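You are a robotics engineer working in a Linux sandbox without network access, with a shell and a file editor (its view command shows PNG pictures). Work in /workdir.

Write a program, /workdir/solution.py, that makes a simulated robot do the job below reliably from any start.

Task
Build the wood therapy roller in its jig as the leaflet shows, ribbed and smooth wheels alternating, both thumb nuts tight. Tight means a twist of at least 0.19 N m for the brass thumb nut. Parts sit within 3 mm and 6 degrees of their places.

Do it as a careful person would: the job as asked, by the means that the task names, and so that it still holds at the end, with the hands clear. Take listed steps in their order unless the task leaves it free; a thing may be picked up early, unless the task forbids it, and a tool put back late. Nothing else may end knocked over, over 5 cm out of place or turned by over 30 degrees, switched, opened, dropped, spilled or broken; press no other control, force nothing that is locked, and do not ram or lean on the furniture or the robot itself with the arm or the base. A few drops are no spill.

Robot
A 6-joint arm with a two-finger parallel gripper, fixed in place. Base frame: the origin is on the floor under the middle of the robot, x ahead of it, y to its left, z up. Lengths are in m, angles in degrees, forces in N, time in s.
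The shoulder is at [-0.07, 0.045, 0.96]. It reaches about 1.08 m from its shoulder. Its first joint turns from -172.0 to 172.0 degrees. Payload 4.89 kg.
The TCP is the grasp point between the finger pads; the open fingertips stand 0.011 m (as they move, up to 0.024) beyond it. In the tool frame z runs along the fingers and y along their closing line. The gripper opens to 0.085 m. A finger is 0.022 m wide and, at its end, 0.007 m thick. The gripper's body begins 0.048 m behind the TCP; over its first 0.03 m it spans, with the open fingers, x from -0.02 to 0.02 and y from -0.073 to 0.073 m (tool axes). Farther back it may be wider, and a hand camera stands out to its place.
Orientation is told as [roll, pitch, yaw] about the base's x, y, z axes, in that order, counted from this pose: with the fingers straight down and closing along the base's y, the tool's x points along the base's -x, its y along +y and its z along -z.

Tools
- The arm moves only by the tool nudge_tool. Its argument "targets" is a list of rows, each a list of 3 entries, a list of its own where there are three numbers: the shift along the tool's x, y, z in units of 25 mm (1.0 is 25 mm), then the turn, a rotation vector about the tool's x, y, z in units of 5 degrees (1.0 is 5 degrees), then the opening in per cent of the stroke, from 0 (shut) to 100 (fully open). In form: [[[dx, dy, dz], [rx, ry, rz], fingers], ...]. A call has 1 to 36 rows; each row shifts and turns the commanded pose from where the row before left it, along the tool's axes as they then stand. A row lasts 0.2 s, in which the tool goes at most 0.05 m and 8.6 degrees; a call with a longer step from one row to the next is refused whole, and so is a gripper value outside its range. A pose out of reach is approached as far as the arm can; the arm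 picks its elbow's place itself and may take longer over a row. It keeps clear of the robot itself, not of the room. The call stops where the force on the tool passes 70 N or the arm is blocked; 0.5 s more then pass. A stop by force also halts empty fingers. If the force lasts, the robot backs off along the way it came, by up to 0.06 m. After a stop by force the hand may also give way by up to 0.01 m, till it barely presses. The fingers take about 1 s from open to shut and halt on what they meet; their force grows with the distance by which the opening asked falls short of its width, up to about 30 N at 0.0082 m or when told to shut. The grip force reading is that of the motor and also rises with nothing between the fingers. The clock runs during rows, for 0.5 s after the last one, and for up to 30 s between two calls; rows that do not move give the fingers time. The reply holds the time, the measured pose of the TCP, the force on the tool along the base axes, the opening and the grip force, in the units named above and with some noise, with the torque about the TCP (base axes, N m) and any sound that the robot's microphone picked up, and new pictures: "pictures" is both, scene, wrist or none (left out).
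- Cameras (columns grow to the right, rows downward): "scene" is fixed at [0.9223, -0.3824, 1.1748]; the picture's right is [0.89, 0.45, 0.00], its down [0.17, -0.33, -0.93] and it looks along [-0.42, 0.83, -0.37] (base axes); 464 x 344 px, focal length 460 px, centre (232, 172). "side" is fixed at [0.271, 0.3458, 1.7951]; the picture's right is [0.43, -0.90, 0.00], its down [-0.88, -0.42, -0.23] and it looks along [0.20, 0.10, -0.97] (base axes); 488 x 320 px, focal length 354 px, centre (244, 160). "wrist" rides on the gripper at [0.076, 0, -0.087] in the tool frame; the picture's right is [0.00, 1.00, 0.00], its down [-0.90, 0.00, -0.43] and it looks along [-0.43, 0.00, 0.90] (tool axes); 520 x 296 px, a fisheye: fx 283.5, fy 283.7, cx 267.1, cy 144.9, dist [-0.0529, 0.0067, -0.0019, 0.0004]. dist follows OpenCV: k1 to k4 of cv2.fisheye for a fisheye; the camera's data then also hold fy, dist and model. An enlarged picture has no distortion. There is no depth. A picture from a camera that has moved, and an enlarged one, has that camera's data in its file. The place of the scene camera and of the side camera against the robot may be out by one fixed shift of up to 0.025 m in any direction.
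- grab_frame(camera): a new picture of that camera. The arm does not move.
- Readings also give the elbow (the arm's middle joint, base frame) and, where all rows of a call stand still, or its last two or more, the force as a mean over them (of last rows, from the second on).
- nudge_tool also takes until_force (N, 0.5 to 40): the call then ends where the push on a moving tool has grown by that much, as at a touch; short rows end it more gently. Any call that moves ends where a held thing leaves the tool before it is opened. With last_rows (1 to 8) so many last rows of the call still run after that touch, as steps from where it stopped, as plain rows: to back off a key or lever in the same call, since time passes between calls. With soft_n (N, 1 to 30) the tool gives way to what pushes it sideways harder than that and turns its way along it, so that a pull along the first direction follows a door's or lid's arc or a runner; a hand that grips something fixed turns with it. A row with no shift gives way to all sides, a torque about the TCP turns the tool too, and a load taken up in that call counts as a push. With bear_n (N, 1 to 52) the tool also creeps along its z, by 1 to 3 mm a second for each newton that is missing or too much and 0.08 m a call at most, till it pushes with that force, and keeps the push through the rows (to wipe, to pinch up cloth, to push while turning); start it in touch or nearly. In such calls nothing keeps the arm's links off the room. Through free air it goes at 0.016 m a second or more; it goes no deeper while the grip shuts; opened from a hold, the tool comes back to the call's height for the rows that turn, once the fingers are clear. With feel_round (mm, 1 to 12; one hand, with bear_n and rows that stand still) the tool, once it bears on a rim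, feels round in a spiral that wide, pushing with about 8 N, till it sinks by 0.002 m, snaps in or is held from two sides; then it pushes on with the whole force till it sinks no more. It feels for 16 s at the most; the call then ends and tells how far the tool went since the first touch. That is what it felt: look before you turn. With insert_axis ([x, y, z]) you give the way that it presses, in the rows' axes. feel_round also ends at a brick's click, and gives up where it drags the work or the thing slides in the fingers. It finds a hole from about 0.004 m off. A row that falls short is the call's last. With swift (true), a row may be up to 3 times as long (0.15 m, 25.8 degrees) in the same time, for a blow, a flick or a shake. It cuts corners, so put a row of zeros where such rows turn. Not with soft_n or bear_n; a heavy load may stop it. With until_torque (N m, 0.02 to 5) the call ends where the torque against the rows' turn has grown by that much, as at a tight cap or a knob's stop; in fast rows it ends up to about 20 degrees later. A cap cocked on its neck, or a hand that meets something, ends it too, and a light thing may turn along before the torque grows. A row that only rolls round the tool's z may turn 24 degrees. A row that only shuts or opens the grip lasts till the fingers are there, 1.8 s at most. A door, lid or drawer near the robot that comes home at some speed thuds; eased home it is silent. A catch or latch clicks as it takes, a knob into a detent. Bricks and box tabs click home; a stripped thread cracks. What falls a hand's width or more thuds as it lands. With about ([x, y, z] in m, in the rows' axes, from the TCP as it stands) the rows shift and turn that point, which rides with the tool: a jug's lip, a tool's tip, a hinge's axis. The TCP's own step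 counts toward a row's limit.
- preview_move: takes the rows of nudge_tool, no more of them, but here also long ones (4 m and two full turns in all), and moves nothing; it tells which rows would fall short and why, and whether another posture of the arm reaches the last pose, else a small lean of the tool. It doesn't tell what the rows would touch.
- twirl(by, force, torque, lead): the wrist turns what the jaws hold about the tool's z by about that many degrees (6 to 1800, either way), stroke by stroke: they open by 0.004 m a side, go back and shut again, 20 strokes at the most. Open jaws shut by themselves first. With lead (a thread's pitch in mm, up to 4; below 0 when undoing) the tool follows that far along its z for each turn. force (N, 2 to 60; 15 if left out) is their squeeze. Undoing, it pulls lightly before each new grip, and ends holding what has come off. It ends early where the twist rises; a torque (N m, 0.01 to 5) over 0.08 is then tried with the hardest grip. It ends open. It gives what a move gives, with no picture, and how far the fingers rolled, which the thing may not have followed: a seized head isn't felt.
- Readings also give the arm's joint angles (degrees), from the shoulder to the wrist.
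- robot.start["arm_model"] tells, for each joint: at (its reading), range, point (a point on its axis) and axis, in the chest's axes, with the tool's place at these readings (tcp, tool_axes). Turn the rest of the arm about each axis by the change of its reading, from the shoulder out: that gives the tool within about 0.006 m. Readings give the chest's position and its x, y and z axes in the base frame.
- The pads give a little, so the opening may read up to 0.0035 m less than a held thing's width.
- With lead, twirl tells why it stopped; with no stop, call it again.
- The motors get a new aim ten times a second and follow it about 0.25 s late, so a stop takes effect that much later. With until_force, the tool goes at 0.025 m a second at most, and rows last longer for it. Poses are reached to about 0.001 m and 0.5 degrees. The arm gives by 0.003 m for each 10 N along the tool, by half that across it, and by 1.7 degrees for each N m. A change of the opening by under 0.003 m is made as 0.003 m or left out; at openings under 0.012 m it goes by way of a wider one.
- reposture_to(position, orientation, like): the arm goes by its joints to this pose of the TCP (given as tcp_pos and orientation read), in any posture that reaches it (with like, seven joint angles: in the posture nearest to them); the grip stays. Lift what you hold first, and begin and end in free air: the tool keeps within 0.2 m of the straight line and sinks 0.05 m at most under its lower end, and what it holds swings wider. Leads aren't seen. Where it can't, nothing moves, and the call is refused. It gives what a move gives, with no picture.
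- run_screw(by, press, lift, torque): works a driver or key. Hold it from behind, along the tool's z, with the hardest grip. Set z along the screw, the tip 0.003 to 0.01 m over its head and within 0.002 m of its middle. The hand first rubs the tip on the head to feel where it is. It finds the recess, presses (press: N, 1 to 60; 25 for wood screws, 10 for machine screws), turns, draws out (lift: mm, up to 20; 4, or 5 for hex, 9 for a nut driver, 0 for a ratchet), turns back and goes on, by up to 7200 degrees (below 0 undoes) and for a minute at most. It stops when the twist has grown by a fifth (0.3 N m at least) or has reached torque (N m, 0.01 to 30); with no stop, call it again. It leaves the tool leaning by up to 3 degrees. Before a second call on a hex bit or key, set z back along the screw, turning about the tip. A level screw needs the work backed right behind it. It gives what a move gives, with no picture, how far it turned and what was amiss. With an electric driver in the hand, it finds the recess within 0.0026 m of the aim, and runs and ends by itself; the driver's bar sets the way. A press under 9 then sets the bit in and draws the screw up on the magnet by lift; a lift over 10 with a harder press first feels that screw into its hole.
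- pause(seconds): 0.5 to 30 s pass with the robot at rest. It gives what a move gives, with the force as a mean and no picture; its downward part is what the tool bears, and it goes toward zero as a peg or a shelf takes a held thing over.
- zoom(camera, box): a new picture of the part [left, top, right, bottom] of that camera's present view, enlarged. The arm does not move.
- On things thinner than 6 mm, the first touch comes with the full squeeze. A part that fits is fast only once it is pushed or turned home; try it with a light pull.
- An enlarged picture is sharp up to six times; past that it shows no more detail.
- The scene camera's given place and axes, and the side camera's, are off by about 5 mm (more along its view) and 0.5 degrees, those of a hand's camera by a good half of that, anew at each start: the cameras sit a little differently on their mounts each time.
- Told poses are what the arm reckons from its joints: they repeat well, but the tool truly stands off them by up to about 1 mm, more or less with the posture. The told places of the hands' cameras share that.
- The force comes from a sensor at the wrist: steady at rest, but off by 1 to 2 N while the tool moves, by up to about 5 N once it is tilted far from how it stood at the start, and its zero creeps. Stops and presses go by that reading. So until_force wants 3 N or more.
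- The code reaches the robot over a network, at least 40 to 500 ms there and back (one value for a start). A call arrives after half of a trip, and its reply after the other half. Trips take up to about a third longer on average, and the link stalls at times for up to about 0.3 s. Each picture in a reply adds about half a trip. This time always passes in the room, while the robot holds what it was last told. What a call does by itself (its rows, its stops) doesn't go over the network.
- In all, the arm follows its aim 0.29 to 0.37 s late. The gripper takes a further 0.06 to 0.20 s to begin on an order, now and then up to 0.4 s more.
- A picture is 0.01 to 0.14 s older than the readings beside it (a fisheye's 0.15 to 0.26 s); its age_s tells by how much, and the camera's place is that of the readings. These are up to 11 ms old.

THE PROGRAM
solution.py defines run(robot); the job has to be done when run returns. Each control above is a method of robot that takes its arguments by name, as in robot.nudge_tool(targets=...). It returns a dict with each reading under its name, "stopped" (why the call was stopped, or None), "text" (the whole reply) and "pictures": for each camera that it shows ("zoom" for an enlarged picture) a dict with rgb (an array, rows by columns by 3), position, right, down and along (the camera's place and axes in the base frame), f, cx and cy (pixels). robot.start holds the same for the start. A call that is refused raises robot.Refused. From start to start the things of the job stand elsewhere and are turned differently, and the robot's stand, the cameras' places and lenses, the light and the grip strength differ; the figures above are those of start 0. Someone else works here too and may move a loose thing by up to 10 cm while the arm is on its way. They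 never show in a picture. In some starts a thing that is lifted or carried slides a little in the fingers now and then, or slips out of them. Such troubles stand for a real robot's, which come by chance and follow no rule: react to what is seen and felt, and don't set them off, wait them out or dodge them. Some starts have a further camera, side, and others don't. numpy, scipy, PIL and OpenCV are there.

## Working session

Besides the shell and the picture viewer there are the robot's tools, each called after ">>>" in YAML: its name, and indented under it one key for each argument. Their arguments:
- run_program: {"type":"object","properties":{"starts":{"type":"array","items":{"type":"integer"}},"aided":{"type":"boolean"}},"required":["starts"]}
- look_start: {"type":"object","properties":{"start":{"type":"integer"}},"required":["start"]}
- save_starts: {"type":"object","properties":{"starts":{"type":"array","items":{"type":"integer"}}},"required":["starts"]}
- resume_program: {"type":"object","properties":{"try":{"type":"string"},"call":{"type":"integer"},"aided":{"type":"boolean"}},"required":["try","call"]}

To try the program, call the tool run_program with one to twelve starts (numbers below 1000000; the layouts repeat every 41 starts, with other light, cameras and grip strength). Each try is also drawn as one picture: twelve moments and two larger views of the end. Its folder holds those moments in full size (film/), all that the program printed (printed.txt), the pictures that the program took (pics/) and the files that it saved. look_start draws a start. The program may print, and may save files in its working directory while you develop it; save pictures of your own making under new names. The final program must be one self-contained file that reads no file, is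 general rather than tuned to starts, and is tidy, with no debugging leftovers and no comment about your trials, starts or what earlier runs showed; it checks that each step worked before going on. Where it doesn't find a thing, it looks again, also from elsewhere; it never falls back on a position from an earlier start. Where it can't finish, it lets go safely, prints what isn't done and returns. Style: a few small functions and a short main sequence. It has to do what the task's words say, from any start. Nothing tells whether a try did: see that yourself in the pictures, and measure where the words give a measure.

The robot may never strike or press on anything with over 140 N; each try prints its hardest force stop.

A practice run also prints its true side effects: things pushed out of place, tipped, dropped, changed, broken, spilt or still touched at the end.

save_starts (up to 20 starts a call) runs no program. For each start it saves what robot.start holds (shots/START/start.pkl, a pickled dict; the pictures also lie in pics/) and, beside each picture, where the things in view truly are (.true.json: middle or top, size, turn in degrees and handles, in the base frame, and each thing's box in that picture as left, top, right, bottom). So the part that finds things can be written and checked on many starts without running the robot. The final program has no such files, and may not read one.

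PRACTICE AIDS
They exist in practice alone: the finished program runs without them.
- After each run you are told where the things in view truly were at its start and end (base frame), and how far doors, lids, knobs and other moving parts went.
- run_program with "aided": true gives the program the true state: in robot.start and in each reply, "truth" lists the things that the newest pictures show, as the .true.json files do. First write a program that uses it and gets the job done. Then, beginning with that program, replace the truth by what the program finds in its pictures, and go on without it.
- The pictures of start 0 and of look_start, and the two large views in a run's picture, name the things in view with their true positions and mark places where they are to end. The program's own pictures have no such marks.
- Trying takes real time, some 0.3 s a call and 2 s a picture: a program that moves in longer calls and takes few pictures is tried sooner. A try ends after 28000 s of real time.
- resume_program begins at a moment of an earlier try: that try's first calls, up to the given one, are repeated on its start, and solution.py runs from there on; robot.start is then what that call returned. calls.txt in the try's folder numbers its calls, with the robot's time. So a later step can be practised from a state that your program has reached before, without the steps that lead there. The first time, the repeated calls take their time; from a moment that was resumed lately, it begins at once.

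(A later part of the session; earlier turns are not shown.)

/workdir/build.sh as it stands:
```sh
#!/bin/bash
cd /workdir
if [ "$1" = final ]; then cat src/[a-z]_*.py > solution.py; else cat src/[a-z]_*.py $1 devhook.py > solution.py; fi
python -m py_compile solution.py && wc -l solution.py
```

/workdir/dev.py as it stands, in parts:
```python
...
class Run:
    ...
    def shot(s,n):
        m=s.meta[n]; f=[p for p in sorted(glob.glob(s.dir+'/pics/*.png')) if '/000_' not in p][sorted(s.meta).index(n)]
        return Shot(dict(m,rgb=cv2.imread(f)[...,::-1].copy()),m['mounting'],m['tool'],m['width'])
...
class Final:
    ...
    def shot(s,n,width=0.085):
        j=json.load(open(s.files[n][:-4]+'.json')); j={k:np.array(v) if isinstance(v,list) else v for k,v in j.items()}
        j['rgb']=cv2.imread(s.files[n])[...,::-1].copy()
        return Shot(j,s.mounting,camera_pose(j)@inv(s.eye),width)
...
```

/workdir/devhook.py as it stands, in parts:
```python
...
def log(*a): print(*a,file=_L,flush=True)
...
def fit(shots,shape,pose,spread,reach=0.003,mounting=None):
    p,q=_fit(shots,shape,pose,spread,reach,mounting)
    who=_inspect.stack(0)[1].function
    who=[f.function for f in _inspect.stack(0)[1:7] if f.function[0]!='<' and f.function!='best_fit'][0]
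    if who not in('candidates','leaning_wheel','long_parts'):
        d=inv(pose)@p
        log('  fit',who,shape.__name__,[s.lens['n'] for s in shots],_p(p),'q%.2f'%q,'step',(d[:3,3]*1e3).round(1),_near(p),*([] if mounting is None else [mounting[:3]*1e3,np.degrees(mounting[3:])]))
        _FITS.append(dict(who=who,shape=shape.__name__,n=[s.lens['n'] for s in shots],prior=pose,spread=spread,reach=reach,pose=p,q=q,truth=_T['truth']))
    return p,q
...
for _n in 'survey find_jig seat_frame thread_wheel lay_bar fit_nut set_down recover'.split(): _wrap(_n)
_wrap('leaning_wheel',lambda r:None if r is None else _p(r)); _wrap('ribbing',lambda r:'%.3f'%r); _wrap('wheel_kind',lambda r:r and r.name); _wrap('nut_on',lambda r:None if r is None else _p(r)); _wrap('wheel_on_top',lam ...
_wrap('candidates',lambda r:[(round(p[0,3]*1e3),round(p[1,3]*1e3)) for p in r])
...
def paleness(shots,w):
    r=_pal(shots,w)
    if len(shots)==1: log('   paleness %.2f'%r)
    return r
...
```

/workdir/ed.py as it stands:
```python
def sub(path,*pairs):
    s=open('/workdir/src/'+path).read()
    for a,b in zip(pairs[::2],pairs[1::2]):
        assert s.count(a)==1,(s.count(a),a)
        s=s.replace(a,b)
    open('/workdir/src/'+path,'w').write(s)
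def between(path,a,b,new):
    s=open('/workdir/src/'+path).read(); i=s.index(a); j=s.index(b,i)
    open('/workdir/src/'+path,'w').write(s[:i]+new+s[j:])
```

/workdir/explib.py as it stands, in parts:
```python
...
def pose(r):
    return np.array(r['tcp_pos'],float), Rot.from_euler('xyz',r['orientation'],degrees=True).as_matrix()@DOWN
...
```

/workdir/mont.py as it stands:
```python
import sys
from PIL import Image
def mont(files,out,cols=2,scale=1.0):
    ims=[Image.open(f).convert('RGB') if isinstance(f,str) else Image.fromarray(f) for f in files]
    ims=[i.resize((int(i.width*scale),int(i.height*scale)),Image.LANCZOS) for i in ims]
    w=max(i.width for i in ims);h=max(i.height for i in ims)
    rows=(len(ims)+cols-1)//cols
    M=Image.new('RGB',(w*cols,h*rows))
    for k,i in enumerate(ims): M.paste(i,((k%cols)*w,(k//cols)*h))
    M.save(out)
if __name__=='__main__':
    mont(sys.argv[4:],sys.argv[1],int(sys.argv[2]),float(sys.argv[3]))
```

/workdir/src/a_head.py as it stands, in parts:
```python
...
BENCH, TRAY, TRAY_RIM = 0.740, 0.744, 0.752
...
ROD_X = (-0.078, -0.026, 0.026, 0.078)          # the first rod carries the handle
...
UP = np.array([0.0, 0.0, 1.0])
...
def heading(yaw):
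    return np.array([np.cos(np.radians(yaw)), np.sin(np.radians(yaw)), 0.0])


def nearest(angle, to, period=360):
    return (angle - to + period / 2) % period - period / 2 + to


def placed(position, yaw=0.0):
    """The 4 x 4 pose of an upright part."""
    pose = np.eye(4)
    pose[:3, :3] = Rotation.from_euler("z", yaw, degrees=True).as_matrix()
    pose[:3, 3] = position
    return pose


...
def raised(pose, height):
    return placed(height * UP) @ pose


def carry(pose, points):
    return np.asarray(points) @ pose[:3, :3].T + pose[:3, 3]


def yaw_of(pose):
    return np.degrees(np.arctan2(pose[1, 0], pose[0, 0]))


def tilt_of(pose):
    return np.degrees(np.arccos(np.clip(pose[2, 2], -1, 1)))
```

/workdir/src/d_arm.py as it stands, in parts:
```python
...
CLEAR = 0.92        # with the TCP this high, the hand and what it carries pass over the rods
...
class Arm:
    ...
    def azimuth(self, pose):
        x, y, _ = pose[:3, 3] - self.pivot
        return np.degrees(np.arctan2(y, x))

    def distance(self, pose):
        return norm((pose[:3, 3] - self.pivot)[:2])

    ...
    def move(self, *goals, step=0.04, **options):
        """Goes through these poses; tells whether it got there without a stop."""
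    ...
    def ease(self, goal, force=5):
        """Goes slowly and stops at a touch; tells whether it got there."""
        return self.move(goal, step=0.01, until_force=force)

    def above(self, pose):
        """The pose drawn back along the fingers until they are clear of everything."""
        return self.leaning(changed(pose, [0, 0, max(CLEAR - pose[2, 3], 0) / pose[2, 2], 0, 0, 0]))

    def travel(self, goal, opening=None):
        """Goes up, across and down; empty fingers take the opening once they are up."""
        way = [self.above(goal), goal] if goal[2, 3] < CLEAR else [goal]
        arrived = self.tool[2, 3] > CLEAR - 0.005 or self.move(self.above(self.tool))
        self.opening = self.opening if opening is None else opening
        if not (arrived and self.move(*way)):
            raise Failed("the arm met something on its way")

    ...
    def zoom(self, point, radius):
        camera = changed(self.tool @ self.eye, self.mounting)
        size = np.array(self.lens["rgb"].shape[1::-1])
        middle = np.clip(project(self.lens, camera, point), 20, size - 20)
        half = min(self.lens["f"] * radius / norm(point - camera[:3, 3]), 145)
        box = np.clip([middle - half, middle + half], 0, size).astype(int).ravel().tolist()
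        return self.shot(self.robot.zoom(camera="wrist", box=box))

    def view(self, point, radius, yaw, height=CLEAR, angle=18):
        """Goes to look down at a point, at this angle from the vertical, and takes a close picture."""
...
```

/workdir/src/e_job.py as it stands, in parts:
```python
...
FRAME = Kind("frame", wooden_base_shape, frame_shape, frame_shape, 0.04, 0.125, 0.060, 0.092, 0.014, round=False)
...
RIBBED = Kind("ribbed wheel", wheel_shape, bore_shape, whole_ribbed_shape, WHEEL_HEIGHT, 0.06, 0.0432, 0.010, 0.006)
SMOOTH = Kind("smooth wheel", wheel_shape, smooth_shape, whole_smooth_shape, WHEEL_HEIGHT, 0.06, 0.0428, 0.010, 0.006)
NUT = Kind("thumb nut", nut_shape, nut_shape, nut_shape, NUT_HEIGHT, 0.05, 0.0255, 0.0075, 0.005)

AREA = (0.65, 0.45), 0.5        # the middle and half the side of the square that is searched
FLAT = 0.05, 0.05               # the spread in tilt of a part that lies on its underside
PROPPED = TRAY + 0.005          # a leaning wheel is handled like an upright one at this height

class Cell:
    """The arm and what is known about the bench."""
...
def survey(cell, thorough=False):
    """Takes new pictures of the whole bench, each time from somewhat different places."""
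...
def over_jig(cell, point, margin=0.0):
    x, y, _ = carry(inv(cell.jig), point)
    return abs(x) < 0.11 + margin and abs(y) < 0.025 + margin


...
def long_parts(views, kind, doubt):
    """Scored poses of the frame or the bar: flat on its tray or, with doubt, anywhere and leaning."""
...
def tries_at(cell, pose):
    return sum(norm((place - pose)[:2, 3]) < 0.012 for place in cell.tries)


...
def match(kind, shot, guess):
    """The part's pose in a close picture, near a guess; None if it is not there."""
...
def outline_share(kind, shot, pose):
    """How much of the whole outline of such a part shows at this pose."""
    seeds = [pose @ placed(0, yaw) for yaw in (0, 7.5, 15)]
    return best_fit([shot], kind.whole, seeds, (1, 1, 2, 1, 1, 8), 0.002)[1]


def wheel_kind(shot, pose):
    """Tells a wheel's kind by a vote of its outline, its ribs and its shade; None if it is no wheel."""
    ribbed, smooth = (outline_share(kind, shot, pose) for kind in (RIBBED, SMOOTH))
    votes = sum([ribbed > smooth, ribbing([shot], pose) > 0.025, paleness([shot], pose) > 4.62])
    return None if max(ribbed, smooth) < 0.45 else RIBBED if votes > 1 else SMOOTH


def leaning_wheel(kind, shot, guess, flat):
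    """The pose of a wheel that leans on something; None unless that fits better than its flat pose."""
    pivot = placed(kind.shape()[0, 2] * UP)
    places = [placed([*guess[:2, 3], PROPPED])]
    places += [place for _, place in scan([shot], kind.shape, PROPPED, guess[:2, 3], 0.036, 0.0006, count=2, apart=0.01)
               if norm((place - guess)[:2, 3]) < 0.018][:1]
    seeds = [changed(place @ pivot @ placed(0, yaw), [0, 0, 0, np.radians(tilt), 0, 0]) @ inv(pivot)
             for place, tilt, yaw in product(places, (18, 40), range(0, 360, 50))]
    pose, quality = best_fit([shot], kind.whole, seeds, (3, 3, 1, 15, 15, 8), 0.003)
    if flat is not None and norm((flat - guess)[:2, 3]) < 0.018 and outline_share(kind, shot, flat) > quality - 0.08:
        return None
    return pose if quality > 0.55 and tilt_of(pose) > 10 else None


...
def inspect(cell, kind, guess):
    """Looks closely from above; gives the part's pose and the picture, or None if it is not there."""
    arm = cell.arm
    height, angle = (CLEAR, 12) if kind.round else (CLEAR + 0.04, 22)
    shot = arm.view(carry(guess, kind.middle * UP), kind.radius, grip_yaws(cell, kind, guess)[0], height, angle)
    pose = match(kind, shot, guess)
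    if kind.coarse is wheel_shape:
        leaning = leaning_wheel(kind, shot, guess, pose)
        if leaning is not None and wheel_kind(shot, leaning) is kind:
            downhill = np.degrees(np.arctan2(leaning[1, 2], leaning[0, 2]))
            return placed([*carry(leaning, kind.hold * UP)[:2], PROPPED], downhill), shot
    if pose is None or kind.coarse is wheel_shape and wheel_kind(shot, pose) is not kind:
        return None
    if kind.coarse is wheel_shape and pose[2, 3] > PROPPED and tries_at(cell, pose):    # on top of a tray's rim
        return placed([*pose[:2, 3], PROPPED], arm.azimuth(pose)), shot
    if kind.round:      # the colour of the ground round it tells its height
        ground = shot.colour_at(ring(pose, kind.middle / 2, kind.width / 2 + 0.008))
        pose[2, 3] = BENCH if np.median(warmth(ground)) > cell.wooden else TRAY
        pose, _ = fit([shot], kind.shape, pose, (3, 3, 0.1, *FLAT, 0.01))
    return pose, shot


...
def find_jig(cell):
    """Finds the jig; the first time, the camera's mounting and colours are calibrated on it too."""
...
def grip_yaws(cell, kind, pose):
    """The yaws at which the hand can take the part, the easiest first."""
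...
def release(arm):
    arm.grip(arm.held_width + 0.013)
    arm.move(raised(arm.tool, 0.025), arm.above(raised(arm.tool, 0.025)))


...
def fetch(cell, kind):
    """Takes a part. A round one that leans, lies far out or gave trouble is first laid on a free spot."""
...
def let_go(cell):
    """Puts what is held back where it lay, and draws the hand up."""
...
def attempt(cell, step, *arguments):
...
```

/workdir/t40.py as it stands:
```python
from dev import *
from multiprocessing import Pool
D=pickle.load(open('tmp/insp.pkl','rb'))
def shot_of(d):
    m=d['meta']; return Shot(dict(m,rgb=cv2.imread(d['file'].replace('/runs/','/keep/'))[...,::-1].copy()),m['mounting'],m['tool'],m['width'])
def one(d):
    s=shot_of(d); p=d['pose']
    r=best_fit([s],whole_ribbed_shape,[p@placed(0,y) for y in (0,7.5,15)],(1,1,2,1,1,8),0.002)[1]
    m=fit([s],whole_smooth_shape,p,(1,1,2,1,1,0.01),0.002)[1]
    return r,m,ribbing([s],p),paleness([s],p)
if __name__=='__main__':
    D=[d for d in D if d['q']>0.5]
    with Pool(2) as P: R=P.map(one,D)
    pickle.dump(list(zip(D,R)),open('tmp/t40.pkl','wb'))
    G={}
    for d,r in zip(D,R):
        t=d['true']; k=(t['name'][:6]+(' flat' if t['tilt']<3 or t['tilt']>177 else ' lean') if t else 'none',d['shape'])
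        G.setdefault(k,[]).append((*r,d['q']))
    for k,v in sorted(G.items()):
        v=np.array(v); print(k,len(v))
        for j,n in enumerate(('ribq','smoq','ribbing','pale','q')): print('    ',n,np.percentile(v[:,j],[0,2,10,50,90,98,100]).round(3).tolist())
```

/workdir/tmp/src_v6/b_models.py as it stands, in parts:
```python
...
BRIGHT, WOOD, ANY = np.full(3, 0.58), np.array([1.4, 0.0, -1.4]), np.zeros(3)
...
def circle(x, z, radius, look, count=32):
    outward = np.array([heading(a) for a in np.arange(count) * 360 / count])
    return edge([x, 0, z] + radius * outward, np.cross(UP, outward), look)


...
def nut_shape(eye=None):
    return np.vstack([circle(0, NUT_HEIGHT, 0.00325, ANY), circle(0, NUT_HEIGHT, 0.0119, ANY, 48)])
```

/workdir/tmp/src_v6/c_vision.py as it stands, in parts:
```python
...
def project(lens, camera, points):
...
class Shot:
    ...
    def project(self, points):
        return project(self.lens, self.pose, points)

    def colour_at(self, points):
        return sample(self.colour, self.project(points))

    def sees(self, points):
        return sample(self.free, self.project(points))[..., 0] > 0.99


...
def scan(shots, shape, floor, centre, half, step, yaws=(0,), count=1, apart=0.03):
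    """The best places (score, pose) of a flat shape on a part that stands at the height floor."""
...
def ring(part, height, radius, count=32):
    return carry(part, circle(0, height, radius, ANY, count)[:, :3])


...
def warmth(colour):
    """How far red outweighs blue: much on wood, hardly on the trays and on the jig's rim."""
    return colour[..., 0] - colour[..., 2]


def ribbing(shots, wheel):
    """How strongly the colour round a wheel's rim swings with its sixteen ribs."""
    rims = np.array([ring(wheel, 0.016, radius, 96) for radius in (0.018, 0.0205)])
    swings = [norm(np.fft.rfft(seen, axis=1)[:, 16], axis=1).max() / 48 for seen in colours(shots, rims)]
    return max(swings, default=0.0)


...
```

```bash
cd /workdir && cat > t45.py <<'E'
from dev import *
import re
ims=[]
for name,P in (('032_start36',[502,775,758]),('032_start32',[631,728,758]),('032_start32',[421,716,758])):
    R=Run(name); P=np.array(P)/1e3; N=sorted(R.meta)
    g=[n for n in N if 'dist' in R.meta[n]]; first=g[-4]; V=[n for n in N if n>=first]
    print(name,P,V)
    for n in V:
        s=R.shot(n)
        if not s.sees(P[None])[0]: continue
        r=scan([s],wheel_shape,PROPPED,P[:2],0.15,0.0015,count=30,apart=0.018)
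        k=[(i,round(float(sc),2),((p[:2,3]-P[:2])*1e3).round().tolist()) for i,(sc,p) in enumerate(r) if norm(p[:2,3]-P[:2])<0.02]
        e=s.pose[:3,3]-P
        print('  ',n,'angle %.0f'%np.degrees(np.arctan2(norm(e[:2]),e[2])),k[:1],[round(float(x[0]),2) for x in r[:12]])
        u,v=s.project(P).round().astype(int); im=cv2.copyMakeBorder(s.lens['rgb'],600,600,600,600,cv2.BORDER_CONSTANT)
        h=int(s.lens['f']*0.05/norm(e)); ims.append(cv2.resize(im[v+600-h:v+600+h,u+600-h:u+600+h],(150,150),interpolation=cv2.INTER_CUBIC))
mont(ims,'tmp/a.png',8,1)
E
python t45.py
```

```text
032_start36 [0.5  0.78 0.76] [397, 399, 401, 403, 405, 407, 411, 415, 417, 419, 421, 423]
   397 angle 47 [] [0.81, 0.72, 0.7, 0.68, 0.67, 0.63, 0.37, 0.36, 0.36, 0.36, 0.36, 0.31]
   399 angle 38 [(6, 0.46, [3.0, 0.0])] [0.87, 0.78, 0.75, 0.7, 0.69, 0.69, 0.46, 0.42, 0.38, 0.37, 0.36, 0.32]
   401 angle 54 [(25, 0.1, [3.0, 4.0])] [0.74, 0.63, 0.63, 0.62, 0.6, 0.55, 0.5, 0.47, 0.45, 0.41, 0.4, 0.37]
   411 angle 10 [(6, 0.68, [3.0, 1.0])] [0.91, 0.9, 0.87, 0.83, 0.82, 0.76, 0.68, 0.44, 0.42, 0.39, 0.37, 0.33]
   415 angle 16 [(6, 0.68, [1.0, 1.0])] [0.94, 0.86, 0.82, 0.79, 0.78, 0.76, 0.68, 0.46, 0.41, 0.4, 0.39, 0.38]
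   421 angle 35 [(5, 0.62, [1.0, 1.0])] [0.87, 0.83, 0.78, 0.77, 0.76, 0.62, 0.46, 0.43, 0.4, 0.38, 0.37, 0.36]
032_start32 [0.63 0.73 0.76] [649, 651, 653, 655, 657, 659, 667, 676, 684, 692, 694, 696, 698, 700]
   649 angle 49 [(17, 0.13, [3.0, 10.0])] [0.73, 0.66, 0.6, 0.39, 0.36, 0.35, 0.35, 0.34, 0.27, 0.26, 0.23, 0.21]
   651 angle 37 [(16, 0.26, [-1.0, 3.0])] [0.89, 0.82, 0.71, 0.69, 0.66, 0.38, 0.37, 0.36, 0.36, 0.35, 0.33, 0.32]
   655 angle 53 [] [0.75, 0.74, 0.58, 0.56, 0.49, 0.46, 0.45, 0.38, 0.37, 0.37, 0.34, 0.34]
   659 angle 44 [(5, 0.48, [0.0, 3.0])] [0.87, 0.75, 0.69, 0.5, 0.5, 0.48, 0.4, 0.38, 0.37, 0.36, 0.34, 0.31]
   667 angle 17 [(5, 0.67, [0.0, 4.0])] [0.91, 0.85, 0.8, 0.79, 0.76, 0.67, 0.41, 0.4, 0.36, 0.36, 0.36, 0.35]
   676 angle 10 [(4, 0.71, [0.0, 3.0])] [0.91, 0.86, 0.78, 0.77, 0.71, 0.68, 0.43, 0.41, 0.4, 0.39, 0.37, 0.37]
   684 angle 26 [(5, 0.61, [0.0, 4.0])] [0.9, 0.8, 0.8, 0.77, 0.75, 0.61, 0.43, 0.4, 0.39, 0.39, 0.39, 0.39]
   692 angle 5 [(4, 0.66, [1.0, 4.0])] [0.92, 0.87, 0.78, 0.78, 0.66, 0.39, 0.38, 0.33, 0.32, 0.31, 0.31, 0.3]
   698 angle 34 [(5, 0.54, [-1.0, 4.0])] [0.91, 0.76, 0.76, 0.76, 0.67, 0.54, 0.41, 0.39, 0.37, 0.37, 0.36, 0.36]
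032_start32 [0.42 0.72 0.76] [649, 651, 653, 655, 657, 659, 667, 676, 684, 692, 694, 696, 698, 700]
   649 angle 40 [(5, 0.47, [-6.0, 0.0])] [0.84, 0.8, 0.73, 0.69, 0.6, 0.47, 0.46, 0.43, 0.39, 0.38, 0.36, 0.36]
   651 angle 32 [(6, 0.43, [-9.0, 1.0])] [0.89, 0.89, 0.86, 0.72, 0.66, 0.46, 0.43, 0.39, 0.31, 0.31, 0.3, 0.29]
   653 angle 50 [] [0.77, 0.77, 0.73, 0.67, 0.57, 0.54, 0.45, 0.42, 0.37, 0.33, 0.33, 0.33]
   659 angle 51 [(4, 0.44, [15.0, -10.0])] [0.76, 0.75, 0.74, 0.73, 0.44, 0.4, 0.38, 0.35, 0.34, 0.33, 0.32, 0.31]
   676 angle 35 [(4, 0.48, [-5.0, 4.0])] [0.91, 0.86, 0.83, 0.76, 0.48, 0.43, 0.37, 0.33, 0.33, 0.32, 0.3, 0.3]
   684 angle 16 [(4, 0.61, [-6.0, 3.0])] [0.93, 0.9, 0.8, 0.66, 0.61, 0.44, 0.39, 0.35, 0.35, 0.31, 0.29, 0.29]
   692 angle 29 [(4, 0.53, [-6.0, 3.0])] [0.91, 0.91, 0.83, 0.77, 0.53, 0.51, 0.41, 0.32, 0.32, 0.31, 0.31, 0.31]
   694 angle 24 [(2, 0.79, [-6.0, 3.0])] [0.9, 0.89, 0.79, 0.76, 0.71, 0.61, 0.55, 0.4, 0.4, 0.39, 0.37, 0.36]
   696 angle 15 [(3, 0.62, [-6.0, 3.0])] [0.83, 0.82, 0.66, 0.62, 0.31, 0.3, 0.3, 0.29, 0.27, 0.27, 0.26, 0.26]
   698 angle 5 [(3, 0.78, [-6.0, 4.0])] [0.94, 0.94, 0.91, 0.78, 0.78, 0.76, 0.5, 0.36, 0.35, 0.34, 0.31, 0.3]
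   700 angle 20 [(5, 0.55, [-5.0, 3.0])] [0.91, 0.9, 0.9, 0.79, 0.78, 0.55, 0.45, 0.43, 0.37, 0.31, 0.3, 0.3]
```

View /workdir/tmp/a.png

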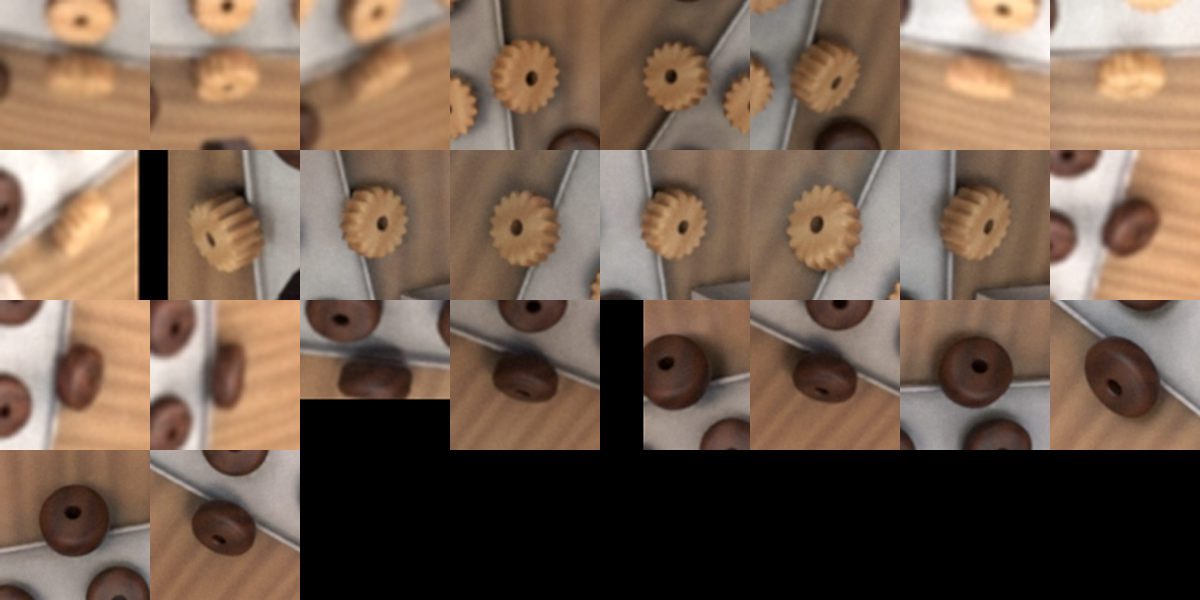

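```bash
cd /workdir && python - <<'E'
from ed import *
between('e_job.py','def candidates','def match','''def round_parts(cell, kind, doubt):
    """Scored poses of wheels or nuts, each only once: lying flat or, with doubt, leaning as well."""
    step, floor = 0.001 if kind is NUT else 0.0015, TRAY - 0.001
    found = scan(cell.views, kind.coarse, floor, *AREA, step, count=16, apart=0.018)
    if doubt:       # one that leans stands higher, and may show its face to one view alone
        higher = scan(cell.views, kind.coarse, PROPPED, *AREA, step, count=16, apart=0.018)
        for place, shot in product(cell.arm.losses, cell.views):
            higher += scan([shot], kind.coarse, PROPPED, place[:2, 3], 0.15, step, count=10, apart=0.018)
        found += [(score, raised(pose, floor - PROPPED)) for score, pose in higher]
    return [(score, pose) for score, pose in found
            if not any(rival > score and norm((other - pose)[:2, 3]) < 0.015 for rival, other in found)]


def candidates(cell, kind, doubt):
    """Where the survey shows this kind of part, the best place first; with doubt, less clear ones too."""
    found = round_parts(cell, kind, doubt) if kind.round else long_parts(cell.views, kind, doubt)
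    found.sort(key=lambda item: -item[0])
    least = (0.6 if kind.coarse is wheel_shape else 0.5) - 0.05 * doubt
    poses = [pose for score, pose in found if score > least and cell.arm.distance(pose) < 1.1
             and (kind is FRAME or not over_jig(cell, pose[:3, 3]))]
    if kind.coarse is not wheel_shape:
        return poses[:2 + 2 * doubt]
    poses = [pose for pose in poses if doubt > 1 or (paleness(cell.views, pose) > 4.92) == (kind is RIBBED)]
    return poses if doubt else sorted(poses, key=lambda pose: (tries_at(cell, pose), cell.arm.distance(pose)))


''')
E
sed -i "s/'leaning_wheel','long_parts'/'leaning_wheel','long_parts','outline_share'/" devhook.py
grep -v "paleness\|ribbing\|outline_share" runs/032_start40/log.txt > tmp/l.txt; grep -n -B14 "has slid" tmp/l.txt | cut -c1-200; grep -n -B10 "fingers missed" tmp/l.txt | cut -c1-200
```

```text
259-  fit match bore_shape [259] [314.3 564.6 745.4 y0.0 t0.0] q1.00 step [-0.7 -1.2  1.3] true ribbed pale wheel d=[-0.7 -1.4] dz=1.4 yaw-42 tilt0
260-  fit match bore_shape [259] [314.3 564.6 745.4 y-0.0 t0.0] q1.00 step [-0.3 -0.8  1.4] true ribbed pale wheel d=[-0.7 -1.4] dz=1.4 yaw-42 tilt0
261-  fit look_again bore_shape [256, 259] [315.0 565.8 743.8 y0.0 t0.0] q0.89 step [-0.  -0.  -0.2] true ribbed pale wheel d=[ 0.  -0.2] dz=-0.2 yaw-42 tilt0
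262-    #260 t539 rows6 g67 until_force=5 -> [314.5 566.  784.4] [0.0, -0.2, 55.7] w57.0 F[0.5, -0.3, -0.1] 
263-    #261 t540 rows4 g67 until_force=5 -> [315.  565.  769.7] [0.3, 0.2, 55.7] w57.0 F[0.4, 0.3, -0.1] 
264-    #262 t543 rows1 g0  -> [315.1 565.  769.8] [0.3, 0.2, 55.7] w43.5 F[0.5, 0.2, 0.2] 
265-  fit measure_held bore_shape [263] [315.2 564.9 744.2 y55.8 t0.0] q1.00 step [-0.7 -0.2  0.1] true ribbed pale wheel d=[ 0.2 -1.1] dz=0.2 yaw-43 tilt0
266-    #264 t545 rows5 g0  -> [315.3 565.3 800.1] [0.2, 0.2, 55.7] w41.9 F[0.4, -0.3, -1.0] 
267-    #265 t547 rows5 g0  -> [315.6 565.7 920. ] [0.2, 0.3, 55.7] w41.9 F[0.7, 0.5, -1.2] 
268-    #266 t550 rows11 g0  -> [605.9 456.7 910. ] [0.3, 0.1, 39.6] w41.9 F[0.2, 0.2, -0.4] 
269-  fit jig_in_place jig_shape [267] [587.2 439.5 740.2 y39.9 t0.0] q0.58 step [ 0.2 -0.6  0.2] true roller jig d=[ 0.2 -0.5] dz=0.2 yaw40 tilt0
270-  fit measure_held bore_shape [268] [606.8 455.6 881.8 y39.7 t0.0] q0.25 step [-0.  -0.7 -2.6] true ribbed pale wheel d=[-0.2 -2.4] dz=7.8 yaw-70 tilt0
271-  fit measure_held bore_shape [268] [606.3 456.2 874.1 y39.7 t0.0] q1.00 step [-0.  -0.  -6.3] true ribbed pale wheel d=[-0.7 -1.8] dz=0.1 yaw-70 tilt0
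272-  fit measure_held bore_shape [268] [606.7 455.7 890.4 y39.7 t0.0] q0.31 step [-0.  -0.6  2.1] true ribbed pale wheel d=[-0.3 -2.3] dz=16.4 yaw-70 tilt0
273:!! FAILED in thread_wheel : the ribbed wheel has slid in the fingers
631-survey
632-    #684 t1476 rows7 g100  -> [ 672.1  299.  1079.7] [-0.2, 0.1, 26.0] w85.1 F[1.1, -0.3, 0.1] 
633-    #686 t1479 rows7 g100  -> [ 485.1  332.9 1081.1] [0.2, 0.2, 37.8] w85.1 F[1.6, -0.2, 0.1] 
634-    #688 t1482 rows9 g100  -> [ 450.6  580.5 1079.5] [0.0, 0.0, 56.3] w85.1 F[1.4, -0.5, 0.4] 
635-    #690 t1484 rows8 g100  -> [ 262.5  500.6 1080.3] [-0.1, 0.2, 68.0] w85.1 F[1.5, -0.2, -0.1] 
636-    #692 t1489 rows17 g67  -> [686.6 197.4 918.1] [0.3, -0.3, 47.5] w57.3 F[1.3, -0.2, 0.1] 
637-    #693 t1494 rows12 g67 until_force=5 -> [687.5 197.7 825.6] [-0.1, 0.0, 47.5] w57.3 F[1.6, -0.6, -0.1] 
638-    #694 t1496 rows6 g67 until_force=5 -> [688.  197.1 789.4] [-0.1, 0.0, 47.5] w57.3 F[1.1, -0.5, 0.4] 
639-    #695 t1498 rows4 g67 until_force=5 -> [686.9 197.9 774.7] [-0.1, 0.0, 47.5] w57.3 F[1.5, -0.5, 0.3] 
640-    #696 t1500 rows1 g0  -> [687.  197.9 774.8] [-0.1, -0.1, 47.4] w33.9 F[1.6, -0.2, 0.7] 
641:!! FAILED in thread_wheel : the fingers missed the smooth wheel
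--
698-survey
699-    #795 t1735 rows7 g100  -> [ 729.2  118.8 1080. ] [-0.1, 0.1, 10.4] w85.1 F[1.1, -0.4, -0.2] 
700-    #797 t1738 rows7 g100  -> [ 561.3  203.1 1079.3] [-0.3, -0.2, 21.5] w85.1 F[1.2, -1.1, -0.2] 
701-    #799 t1741 rows9 g100  -> [ 595.3  450.3 1080.8] [0.1, 0.1, 40.0] w85.1 F[0.7, -1.1, 0.4] 
702-    #801 t1743 rows8 g100  -> [ 392.5  424.9 1079.6] [0.2, -0.2, 52.2] w85.1 F[0.9, -0.7, -0.2] 
703-    #803 t1747 rows13 g67  -> [686.4 197.1 920.8] [-0.2, 0.2, 47.8] w57.3 F[0.5, 0.0, 0.2] 
704-    #804 t1752 rows12 g67 until_force=5 -> [685.7 198.  824.6] [0.2, 0.0, 47.3] w57.3 F[0.8, -0.7, 0.0] 
705-    #805 t1754 rows6 g67 until_force=5 -> [686.1 198.4 790. ] [-0.1, -0.5, 47.8] w57.3 F[1.0, -0.6, 0.2] 
706-    #806 t1756 rows4 g67 until_force=5 -> [685.5 198.1 775.2] [-0.2, 0.2, 47.2] w57.3 F[0.8, -0.8, 0.0] 
707-    #807 t1758 rows1 g0  -> [685.4 198.1 775.3] [-0.2, 0.2, 47.3] w33.9 F[0.3, -1.2, 1.0] 
708:!! FAILED in thread_wheel : the fingers missed the smooth wheel
```

```bash
cd /workdir && sed -n '612,631p;690,698p' tmp/l.txt | grep -v "^    #" | cut -c1-260; grep -n "leaning_wheel \[" -A3 runs/032_start40/log.txt | grep -v "^--" | cut -c1-150 | head -70
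```

```text
   candidates [(482, 722), (527, 678), (313, 668), (377, 729), (481, 723), (377, 728), (526, 679), (526, 679), (314, 668), (482, 720), (380, 727), (310, 667), (527, 680), (380, 731), (311, 667), (481, 721), (380, 732), (316, 667), (529, 678), (383, 730), (530,
  fit match smooth_shape [681] [799.0 271.5 743.1 y0.0 t0.0] q0.12 step [1.3 1.1 0.1] true side bar d=[63.   7.5] dz=-0.9 yaw55 tilt0
  fit match smooth_shape [681] [806.9 273.7 743.0 y0.0 t0.0] q0.15 step [-0.4  1.7 -0. ] true side bar d=[70.9  9.7] dz=-1.0 yaw55 tilt0
   leaning_wheel None
  fit match smooth_shape [683] [688.2 208.9 743.0 y0.0 t0.0] q0.00 step [0. 0. 0.] true brass thumb nut d=[-71.8   9.9] dz=-1.0 yaw-35 tilt0
  fit match smooth_shape [683] [686.8 192.6 740.4 y-0.0 t0.0] q0.19 step [ 1.   2.1 -2.6] true brass thumb nut d=[-73.2  -6.4] dz=-3.6 yaw-35 tilt0
   leaning_wheel [686.1 196.3 751.0 y104.5 t11.6]
   wheel_kind smooth wheel
survey
   candidates [(482, 722), (481, 721), (377, 728), (377, 729), (313, 668), (527, 680), (482, 722), (380, 727), (527, 680), (526, 679), (526, 679), (310, 667), (314, 668), (380, 731), (380, 732), (311, 667), (482, 721), (530, 677), (316, 667), (479, 723), (525,
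  fit match smooth_shape [794] [686.6 208.6 742.9 y-0.0 t0.0] q0.02 step [-0.1 -0.3 -0.1] true brass thumb nut d=[-73.4   9.6] dz=-1.1 yaw-35 tilt0
  fit match smooth_shape [794] [686.9 196.7 742.2 y-0.0 t0.0] q0.15 step [ 0.2  1.4 -0.8] true brass thumb nut d=[-73.1  -2.3] dz=-1.8 yaw-35 tilt0
   leaning_wheel [684.4 196.2 749.1 y151.0 t13.4]
   wheel_kind smooth wheel
survey
345:   leaning_wheel [260.3 691.1 749.3 y-157.8 t23.8]
346-  fit outline_share whole_ribbed_shape [235] [260.3 691.2 749.1 y-157.9 t23.7] q0.80 step [-0.  -0.1 -0.1] true ribbed pale wheel d=[ 2.3 -3.8] dz
347-  fit outline_share whole_ribbed_shape [235] [260.3 691.2 749.2 y-157.9 t23.8] q0.78 step [-0.  -0.1 -0.1] true ribbed pale wheel d=[ 2.3 -3.8] dz
348-  fit outline_share whole_ribbed_shape [235] [260.3 691.2 749.1 y-137.2 t23.8] q0.77 step [-0.1 -0.1 -0.2] true ribbed pale wheel d=[ 2.3 -3.8] dz
547:   leaning_wheel [308.8 739.0 746.2 y103.2 t27.8]
548-  fit outline_share whole_ribbed_shape [411] [308.7 739.1 746.5 y103.0 t27.3] q0.61 step [-0.  -0.   0.3] true smooth dark wheel d=[ 3.7 -2.9] dz=
549-  fit outline_share whole_ribbed_shape [411] [308.8 739.3 746.3 y112.7 t27.2] q0.65 step [ 0.2 -0.1  0.1] true smooth dark wheel d=[ 3.8 -2.7] dz=
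550-  fit outline_share whole_ribbed_shape [411] [308.9 739.4 745.9 y119.5 t27.3] q0.62 step [ 0.4 -0.2 -0.2] true smooth dark wheel d=[ 3.9 -2.6] dz=
850:   leaning_wheel [550.7 723.0 748.6 y90.5 t23.3]
851-  fit outline_share whole_ribbed_shape [557] [550.9 723.2 747.8 y90.8 t23.3] q0.78 step [ 0.4 -0.4 -0.6] true ribbed pale wheel d=[-3.1 -2.8] dz=1
852-  fit outline_share whole_ribbed_shape [557] [550.8 723.1 748.0 y90.8 t23.4] q0.73 step [ 0.2 -0.3 -0.5] true ribbed pale wheel d=[-3.2 -2.9] dz=1
853-  fit outline_share whole_ribbed_shape [557] [550.8 723.2 747.9 y112.5 t23.2] q0.75 step [ 0.3 -0.4 -0.6] true ribbed pale wheel d=[-3.2 -2.8] dz=
962:   leaning_wheel [686.1 196.3 751.0 y104.5 t11.6]
963-  fit outline_share whole_ribbed_shape [683] [686.7 196.0 749.0 y105.9 t11.9] q0.48 step [-0.2 -0.9 -1.9] true brass thumb nut d=[-73.3  -3. ] dz=
964-  fit outline_share whole_ribbed_shape [683] [685.9 197.0 750.8 y111.6 t11.0] q0.47 step [ 0.7 -0.1 -0.1] true brass thumb nut d=[-74.1  -2. ] dz=
965-  fit outline_share whole_ribbed_shape [683] [686.2 196.5 752.3 y116.8 t10.3] q0.44 step [0.1 0.  1.3] true brass thumb nut d=[-73.8  -2.5] dz=8.3
1037:   leaning_wheel [684.4 196.2 749.1 y151.0 t13.4]
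1038-  fit outline_share whole_ribbed_shape [794] [685.2 196.5 749.1 y154.2 t12.1] q0.42 step [-0.6 -0.6  0.2] true brass thumb nut d=[-74.8  -2.5] dz
1039-  fit outline_share whole_ribbed_shape [794] [684.5 196.6 750.4 y159.7 t12.1] q0.47 step [ 0.2 -0.1  1.3] true brass thumb nut d=[-75.5  -2.4] dz
1040-  fit outline_share whole_ribbed_shape [794] [683.8 196.7 751.6 y161.3 t12.7] q0.42 step [0.9 0.3 2.4] true brass thumb nut d=[-76.2  -2.3] dz=7.
1120:   leaning_wheel [469.6 799.8 750.2 y107.0 t30.7]
1121-  fit outline_share whole_ribbed_shape [913] [469.7 799.7 750.4 y108.1 t30.3] q0.57 step [-0.2 -0.   0.2] true smooth dark wheel d=[-4.3 -5.3] dz
1122-  fit outline_share whole_ribbed_shape [913] [469.3 799.7 751.1 y113.1 t30.4] q0.58 step [-0.1  0.7  0.6] true smooth dark wheel d=[-4.7 -5.3] dz
1123-  fit outline_share whole_ribbed_shape [913] [469.7 800.3 749.3 y120.1 t30.5] q0.59 step [ 0.5 -0.7 -0.6] true smooth dark wheel d=[-4.3 -4.7] dz
```

```bash
cd /workdir && cat > t46.py <<'E'
from t40 import *
def feats(s,q): return [outline_share(RIBBED,s,q),outline_share(SMOOTH,s,q),ribbing([s],q),paleness([s],q)]
def two(d):
    s=shot_of(d); kind=RIBBED if d['shape']=='bore_shape' else SMOOTH
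    p=match(kind,s,d['guess']); l=leaning_wheel(kind,s,d['guess'],p) if d['true']['tilt']>3 else None; q=l if l is not None else p
    return None if q is None else (d['true']['name'][:6],l is not None,feats(s,q))
def neg(a):
    name,n,bar=a; R=Run(name); s=R.shot(n); out=[]
    for x in ROD_X:
        g=placed([*carry(bar,[x,0,0])[:2],TRAY-0.001])
        if not s.sees(carry(g,[[0,0,0.02]]))[0]: continue
        for kind in (RIBBED,SMOOTH):
            p=match(kind,s,g); l=leaning_wheel(kind,s,g,p)
            for q in (p,l):
                if q is not None: out.append(('bar as '+kind.name[:6],q is l,feats(s,q)))
    return out
if __name__=='__main__':
    A=[]
    for f in sorted(glob.glob('runs/0*/meta.pkl')):
        name=f.split('/')[1]
        if int(name[:3])>=28: A+=[(name,x['n'][0],x['pose']) for x in Run(name).fits if x['who']=='match' and x['shape']=='bar_shape']
    A+=[('032_start40',n,placed([.736,.264,.744],55)) for n in (681,683,794)]
    with Pool(2) as P: R=P.map(two,[d for d in D if d['true']])+sum(P.map(neg,A),[])
    pickle.dump(R,open('tmp/t46.pkl','wb'))
    G={}
    for r in R:
        if r: G.setdefault(r[:2],[]).append([*r[2],r[2][0]-r[2][1]])
    for k,v in sorted(G.items()):
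        v=np.array(v); print(k,len(v))
        for j,n in enumerate(('ribq','smoq','ribbing','pale','diff')): print('    ',n,np.percentile(v[:,j],[0,2,10,50,90,98,100]).round(3).tolist())
E
time python t46.py
```

```text
('bar as ribbed', False) 50
     ribq [0.307, 0.34, 0.351, 0.375, 0.445, 0.5, 0.514]
     smoq [0.423, 0.427, 0.509, 0.531, 0.601, 0.628, 0.639]
     ribbing [0.0, 0.0, 0.0, 0.012, 0.023, 0.072, 0.333]
     pale [0.0, 4.476, 4.617, 4.845, 5.074, 5.101, 5.121]
     diff [-0.232, -0.204, -0.189, -0.156, -0.119, -0.016, 0.015]
('bar as smooth', True) 18
     ribq [0.273, 0.284, 0.331, 0.403, 0.466, 0.493, 0.506]
     smoq [0.489, 0.492, 0.507, 0.562, 0.594, 0.596, 0.598]
     ribbing [0.0, 0.0, 0.004, 0.022, 0.036, 0.211, 0.297]
     pale [4.588, 4.599, 4.637, 4.834, 5.04, 5.084, 5.087]
     diff [-0.256, -0.246, -0.201, -0.154, -0.116, -0.021, 0.018]
('ribbed', False) 138
     ribq [0.636, 0.648, 0.784, 0.852, 0.909, 0.935, 0.943]
     smoq [0.531, 0.581, 0.625, 0.698, 0.75, 0.812, 0.823]
     ribbing [0.035, 0.037, 0.141, 0.206, 0.235, 0.29, 0.383]
     pale [4.663, 4.738, 4.814, 4.964, 5.144, 5.205, 5.333]
     diff [0.007, 0.038, 0.081, 0.144, 0.228, 0.249, 0.275]
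('ribbed', True) 19
     ribq [0.739, 0.755, 0.82, 0.886, 0.92, 0.92, 0.92]
     smoq [0.542, 0.545, 0.56, 0.604, 0.648, 0.663, 0.667]
     ribbing [0.143, 0.144, 0.151, 0.211, 0.325, 0.447, 0.516]
     pale [4.66, 4.682, 4.726, 4.836, 5.061, 5.158, 5.2]
     diff [0.145, 0.169, 0.226, 0.272, 0.324, 0.353, 0.368]
('smooth', False) 139
     ribq [0.375, 0.384, 0.409, 0.443, 0.523, 0.61, 0.648]
     smoq [0.615, 0.685, 0.698, 0.74, 0.794, 0.919, 0.99]
     ribbing [0.002, 0.003, 0.003, 0.007, 0.012, 0.017, 0.063]
     pale [3.881, 4.007, 4.112, 4.297, 4.475, 4.573, 4.583]
     diff [-0.433, -0.373, -0.341, -0.291, -0.22, -0.187, -0.155]
('smooth', True) 19
     ribq [0.523, 0.523, 0.523, 0.591, 0.636, 0.665, 0.682]
     smoq [0.76, 0.768, 0.831, 0.896, 0.971, 0.986, 0.99]
     ribbing [0.004, 0.004, 0.005, 0.009, 0.017, 0.021, 0.022]
     pale [3.84, 3.842, 3.877, 3.997, 4.293, 4.402, 4.441]
     diff [-0.4, -0.388, -0.36, -0.322, -0.257, -0.242, -0.238]
real	1m44.065s
user	3m11.687s
sys	0m1.043s
```

```bash
cd /workdir && grep -h "outline_share whole_smooth" runs/032*/log.txt | grep -v " t[0-9]\.[0-9]\]" | awk '{print $4,$9,$10,$(NF-7),$(NF-6),$(NF-5),$NF}' | sort -u -k1,1 | head -20; python - <<'E'
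from ed import *
between('e_job.py','def wheel_kind','def leaning_wheel','''def is_wheel(kind, shot, pose):
    """Whether this kind of wheel is there: its outline shows, and outline, ribs and shade vote for the kind."""
    shares = {other: outline_share(other, shot, pose) for other in (RIBBED, SMOOTH)}
    votes = [shares[RIBBED] > shares[SMOOTH] - 0.07, ribbing([shot], pose) > 0.025, paleness([shot], pose) > 4.62]
    return shares[kind] > 0.56 and (sum(votes) > 1) == (kind is RIBBED)


''')
sub('e_job.py','wheel_kind(shot, leaning) is kind','is_wheel(kind, shot, leaning)','wheel_kind(shot, pose) is not kind','not is_wheel(kind, shot, pose)','quality > 0.55 and tilt_of','quality > 0.64 and tilt_of')
E
sed -i "s/_wrap('wheel_kind',lambda r:r and r.name)/_wrap('is_wheel',lambda r:r); _wrap('outline_share',lambda r:'%.2f'%r)/" devhook.py; sed -n '/^def inspect/,/^def find_jig/p' src/e_job.py
```

```text
[125] t21.3] q0.57 pale wheel d=[ tilt21
[221] t29.9] q0.91 dark wheel d=[ tilt32
[234] t26.3] q0.53 pale wheel d=[ tilt28
[235] t25.1] q0.55 pale wheel d=[ tilt28
[386] t35.5] q0.84 smooth dark wheel tilt35
[411] t27.8] q0.90 wheel d=[ 3.8 tilt31
[557] t24.7] q0.58 ribbed pale wheel tilt27
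[643] t35.2] q0.85 dark wheel d=[ tilt37
[647] t34.4] q0.88 dark wheel d=[ tilt37
[683] t12.1] q0.62 brass thumb nut tilt0
[794] t11.7] q0.62 brass thumb nut tilt0
[913] t30.8] q0.88 smooth dark wheel tilt31
def inspect(cell, kind, guess):
    """Looks closely from above; gives the part's pose and the picture, or None if it is not there."""
    arm = cell.arm
    height, angle = (CLEAR, 12) if kind.round else (CLEAR + 0.04, 22)
    shot = arm.view(carry(guess, kind.middle * UP), kind.radius, grip_yaws(cell, kind, guess)[0], height, angle)
    pose = match(kind, shot, guess)
    if kind.coarse is wheel_shape:
        leaning = leaning_wheel(kind, shot, guess, pose)
        if leaning is not None and is_wheel(kind, shot, leaning):
            downhill = np.degrees(np.arctan2(leaning[1, 2], leaning[0, 2]))
            return placed([*carry(leaning, kind.hold * UP)[:2], PROPPED], downhill), shot
    if pose is None or kind.coarse is wheel_shape and not is_wheel(kind, shot, pose):
        return None
    if kind.coarse is wheel_shape and pose[2, 3] > PROPPED and tries_at(cell, pose):    # on top of a tray's rim
        return placed([*pose[:2, 3], PROPPED], arm.azimuth(pose)), shot
    if kind.round:      # the colour of the ground round it tells its height
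        ground = shot.colour_at(ring(pose, kind.middle / 2, kind.width / 2 + 0.008))
        pose[2, 3] = BENCH if np.median(warmth(ground)) > cell.wooden else TRAY
        pose, _ = fit([shot], kind.shape, pose, (3, 3, 0.1, *FLAT, 0.01))
    return pose, shot


def locate(cell, kind):
    for doubt in (0, 0, 1, 1, 2):
        if kind not in cell.stock:
            cell.stock[kind] = candidates(cell, kind, doubt)
        while cell.stock[kind]:
            found = inspect(cell, kind, cell.stock[kind][0])
            if found:
                return found
            cell.stock[kind].pop(0)
        survey(cell, thorough=True)
    raise Hopeless(f"no {kind.name} is to be seen")


def find_jig(cell):
```

```bash
cd /workdir && python - <<'E'
from ed import *
sub('e_job.py','quality > 0.64 and tilt_of','quality > 0.68 and tilt_of','nut_shape, nut_shape, nut_shape, NUT','nut_shape, nut_shape, whole_nut_shape, NUT',
'''def leaning_wheel(kind, shot, guess, flat):
    """The pose of a wheel that leans''','''def leaning_pose(kind, shot, guess, flat):
    """The pose of a round part that leans''',
'# a leaning wheel is handled like','# a leaning wheel or nut is handled like')
between('e_job.py','def is_wheel','def leaning_pose','''def is_kind(kind, shot, pose):
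    """Whether a round part is of this kind. A wheel's outline has to show, and votes with its ribs and shade."""
    if pose is None or kind is NUT:
        return pose is not None
    shares = {other: outline_share(other, shot, pose) for other in (RIBBED, SMOOTH)}
    votes = [shares[RIBBED] > shares[SMOOTH] - 0.07, ribbing([shot], pose) > 0.025, paleness([shot], pose) > 4.62]
    return shares[kind] > 0.56 and (sum(votes) > 1) == (kind is RIBBED)


''')
between('e_job.py','def inspect','def locate','''def round_pose(cell, kind, shot, guess):
    """The pose at which the hand is to take a wheel or a nut in a close picture; None if it is not there."""
    pose = match(kind, shot, guess)
    leaning = leaning_pose(kind, shot, guess, pose)
    if is_kind(kind, shot, leaning):
        downhill = np.degrees(np.arctan2(leaning[1, 2], leaning[0, 2]))
        return placed([*carry(leaning, kind.hold * UP)[:2], PROPPED], downhill)
    if not is_kind(kind, shot, pose):
        return None
    if pose[2, 3] > PROPPED and tries_at(cell, pose):       # on top of a tray's rim
        return placed([*pose[:2, 3], PROPPED], cell.arm.azimuth(pose))
    ground = shot.colour_at(ring(pose, kind.middle / 2, kind.width / 2 + 0.008))
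    pose[2, 3] = BENCH if np.median(warmth(ground)) > cell.wooden else TRAY
    return fit([shot], kind.shape, pose, (3, 3, 0.1, *FLAT, 0.01))[0]


def inspect(cell, kind, guess):
    """Looks closely from above; gives the part's pose, or None if it is not there, and the picture."""
    height, angle = (CLEAR, 12) if kind.round else (CLEAR + 0.04, 22)
    shot = cell.arm.view(carry(guess, kind.middle * UP), kind.radius, grip_yaws(cell, kind, guess)[0], height, angle)
    return round_pose(cell, kind, shot, guess) if kind.round else match(kind, shot, guess), shot


''')
sub('e_job.py','''            found = inspect(cell, kind, cell.stock[kind][0])
            if found:
                return found
''','''            pose, shot = inspect(cell, kind, cell.stock[kind][0])
            if pose is not None:
                return pose, shot
''')
open('src/b_models.py','a').write('''

def whole_nut_shape(eye):
    foot = circle(0, 0.001, 0.0119, ANY, 48)
    return np.vstack([nut_shape(), foot[foot[:, :3] @ eye > 0.0119 ** 2 + 0.001 * eye[2]]])
''')
E
sed -i "s/leaning_wheel/leaning_pose/g; s/is_wheel/is_kind/" devhook.py
cat > t47.py <<'E'
from dev import *
import dev
_bf=best_fit; Q=[]
def bf(*a):
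    r=_bf(*a); Q.append((round(float(r[1]),2),round(tilt_of(r[0])))); return r
dev.best_fit=bf
import sys
for f in sorted(glob.glob('runs/0*/meta.pkl')):
    name=f.split('/')[1]
    if int(name[:3])<int(sys.argv[1]): continue
    R=Run(name); seen=set()
    for x in R.fits:
        n=x['n'][0]
        if x['who']=='match' and x['shape']=='nut_shape' and R.meta[n]['width']>0.075 and n not in seen:
            seen.add(n); s=R.shot(n); Q.clear(); p=match(NUT,s,x['prior']); l=leaning_pose(NUT,s,x['prior'],p); print(name,n,Q,l is not None)
E
python t47.py 28
```

```text
028_start12 548 [(0.81, 0), (0.93, 14), (0.88, 1)] False
028_start12 586 [(0.75, 0), (0.83, 0), (0.9, 0)] False
028_start12 616 [(0.94, 0), (0.91, 11), (0.93, 1)] False
028_start3 606 [(0.76, 0), (0.87, 2), (0.88, 1)] False
028_start3 664 [(0.79, 0), (0.88, 3), (0.8, 1)] False
028_start3 694 [(1.0, 0), (0.92, 14), (0.94, 1)] False
028_start4 487 [(0.84, 0), (0.92, 15), (0.89, 2)] False
028_start4 517 [(0.85, 0), (0.91, 12), (0.92, 2)] False
028_start4 548 [(1.0, 0), (0.92, 14), (0.78, 2)] True
029_start7 472 [(0.96, 0), (0.91, 13), (0.9, 2)] False
029_start7 511 [(0.97, 0), (0.89, 5), (0.94, 1)] False
029_start7 539 [(0.86, 0), (0.93, 12), (0.91, 1)] False
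031_start39 420 [(1.0, 0), (0.97, 14), (0.96, 2)] False
031_start39 473 [(0.96, 0), (0.87, 2), (0.93, 2)] False
031_start39 503 [(0.9, 0), (0.9, 3), (0.88, 2)] False
031_start40 348 [(1.0, 0), (0.96, 21), (0.93, 2)] False
031_start40 377 [(1.0, 0), (0.93, 25), (0.93, 1)] False
031_start40 413 [(0.84, 0), (0.94, 22), (0.83, 2)] True
```

```bash
cd /workdir && python - <<'E'
from ed import *
sub('e_job.py',"    leaning = leaning_pose(kind, shot, guess, pose)\n","    leaning = leaning_pose(kind, shot, guess, pose) if kind is not NUT or cell.arm.losses else None\n")
E
cat > x15.py <<'E'

def rim_point(cell, start, yaw):
    pts=np.array([[*(start[:2]+d*heading(yaw)[:2]),TRAY_RIM] for d in np.arange(0.0,0.4,0.001)])
    w=[]
    for p in pts:
        c=[warmth(s.colour_at(p[None,None]))[0,0] for s in cell.views[:] if s.sees(p[None,None])[0,0]]
        w.append(np.median(c)>cell.wooden if c else True)
    w=np.array(w)
    for i in range(len(w)-50):
        if w[i:i+50].mean()>0.9 and w[i]: return pts[i]
def run(robot):
    global candidates
    cell=Cell(robot); arm=cell.arm; find_jig(cell); attempt(cell,seat_frame)
    rng=np.random.default_rng(int(abs(cell.jig[0,3])*1e7)%100000)
    survey(cell); home=cell.origin; u=nearest(yaw_of(home),220,180); v=nearest(u+90,130,180)
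    nuts=sorted(candidates(cell,NUT,0),key=arm.distance); _c=candidates
    candidates=lambda c,k,d:[p for p in _c(c,k,d) if norm((p-nuts[1])[:2,3])>0.02]
    rims=[(rim_point(cell,home[:3,3],u),u),(rim_point(cell,home[:3,3]+0.06*heading(u),v),v)]
    cell.tries.append(placed([*home[:2,3],TRAY])); cell.stock[NUT]=[nuts[0]]
    fetch(cell,NUT)
    for (p,yaw),d in zip(rims*2,(rng.uniform(-0.014,-0.007),rng.uniform(0.002,0.008),rng.uniform(0.002,0.008),rng.uniform(-0.014,-0.007))):
        try:
            goal=placed(p+d*heading(yaw)+0.002*UP,nearest(yaw,arm.azimuth(placed(p)),180))
            arm.travel(arm.leaning(raised(goal,0.03)@inv(arm.held))); arm.ease(arm.leaning(goal@inv(arm.held)))
            arm.losses[:]=[placed(rng.uniform(-0.04,0.04,3))@arm.tool]; release(arm)
            log('TEST placed',d); survey(cell)
            attempt(cell,fetch,NUT); arm.move(arm.above(arm.tool)); arm.zoom(carry(arm.tool@arm.held,NUT.middle*UP),0.03)
            print('TEST',round(d*1e3),'held, call',_T['n'])
        except (Failed,Hopeless) as e: print('TEST failed',e); let_go(cell); break
    let_go(cell)
E
./build.sh x15.py
```

```text
1222 solution.py
```

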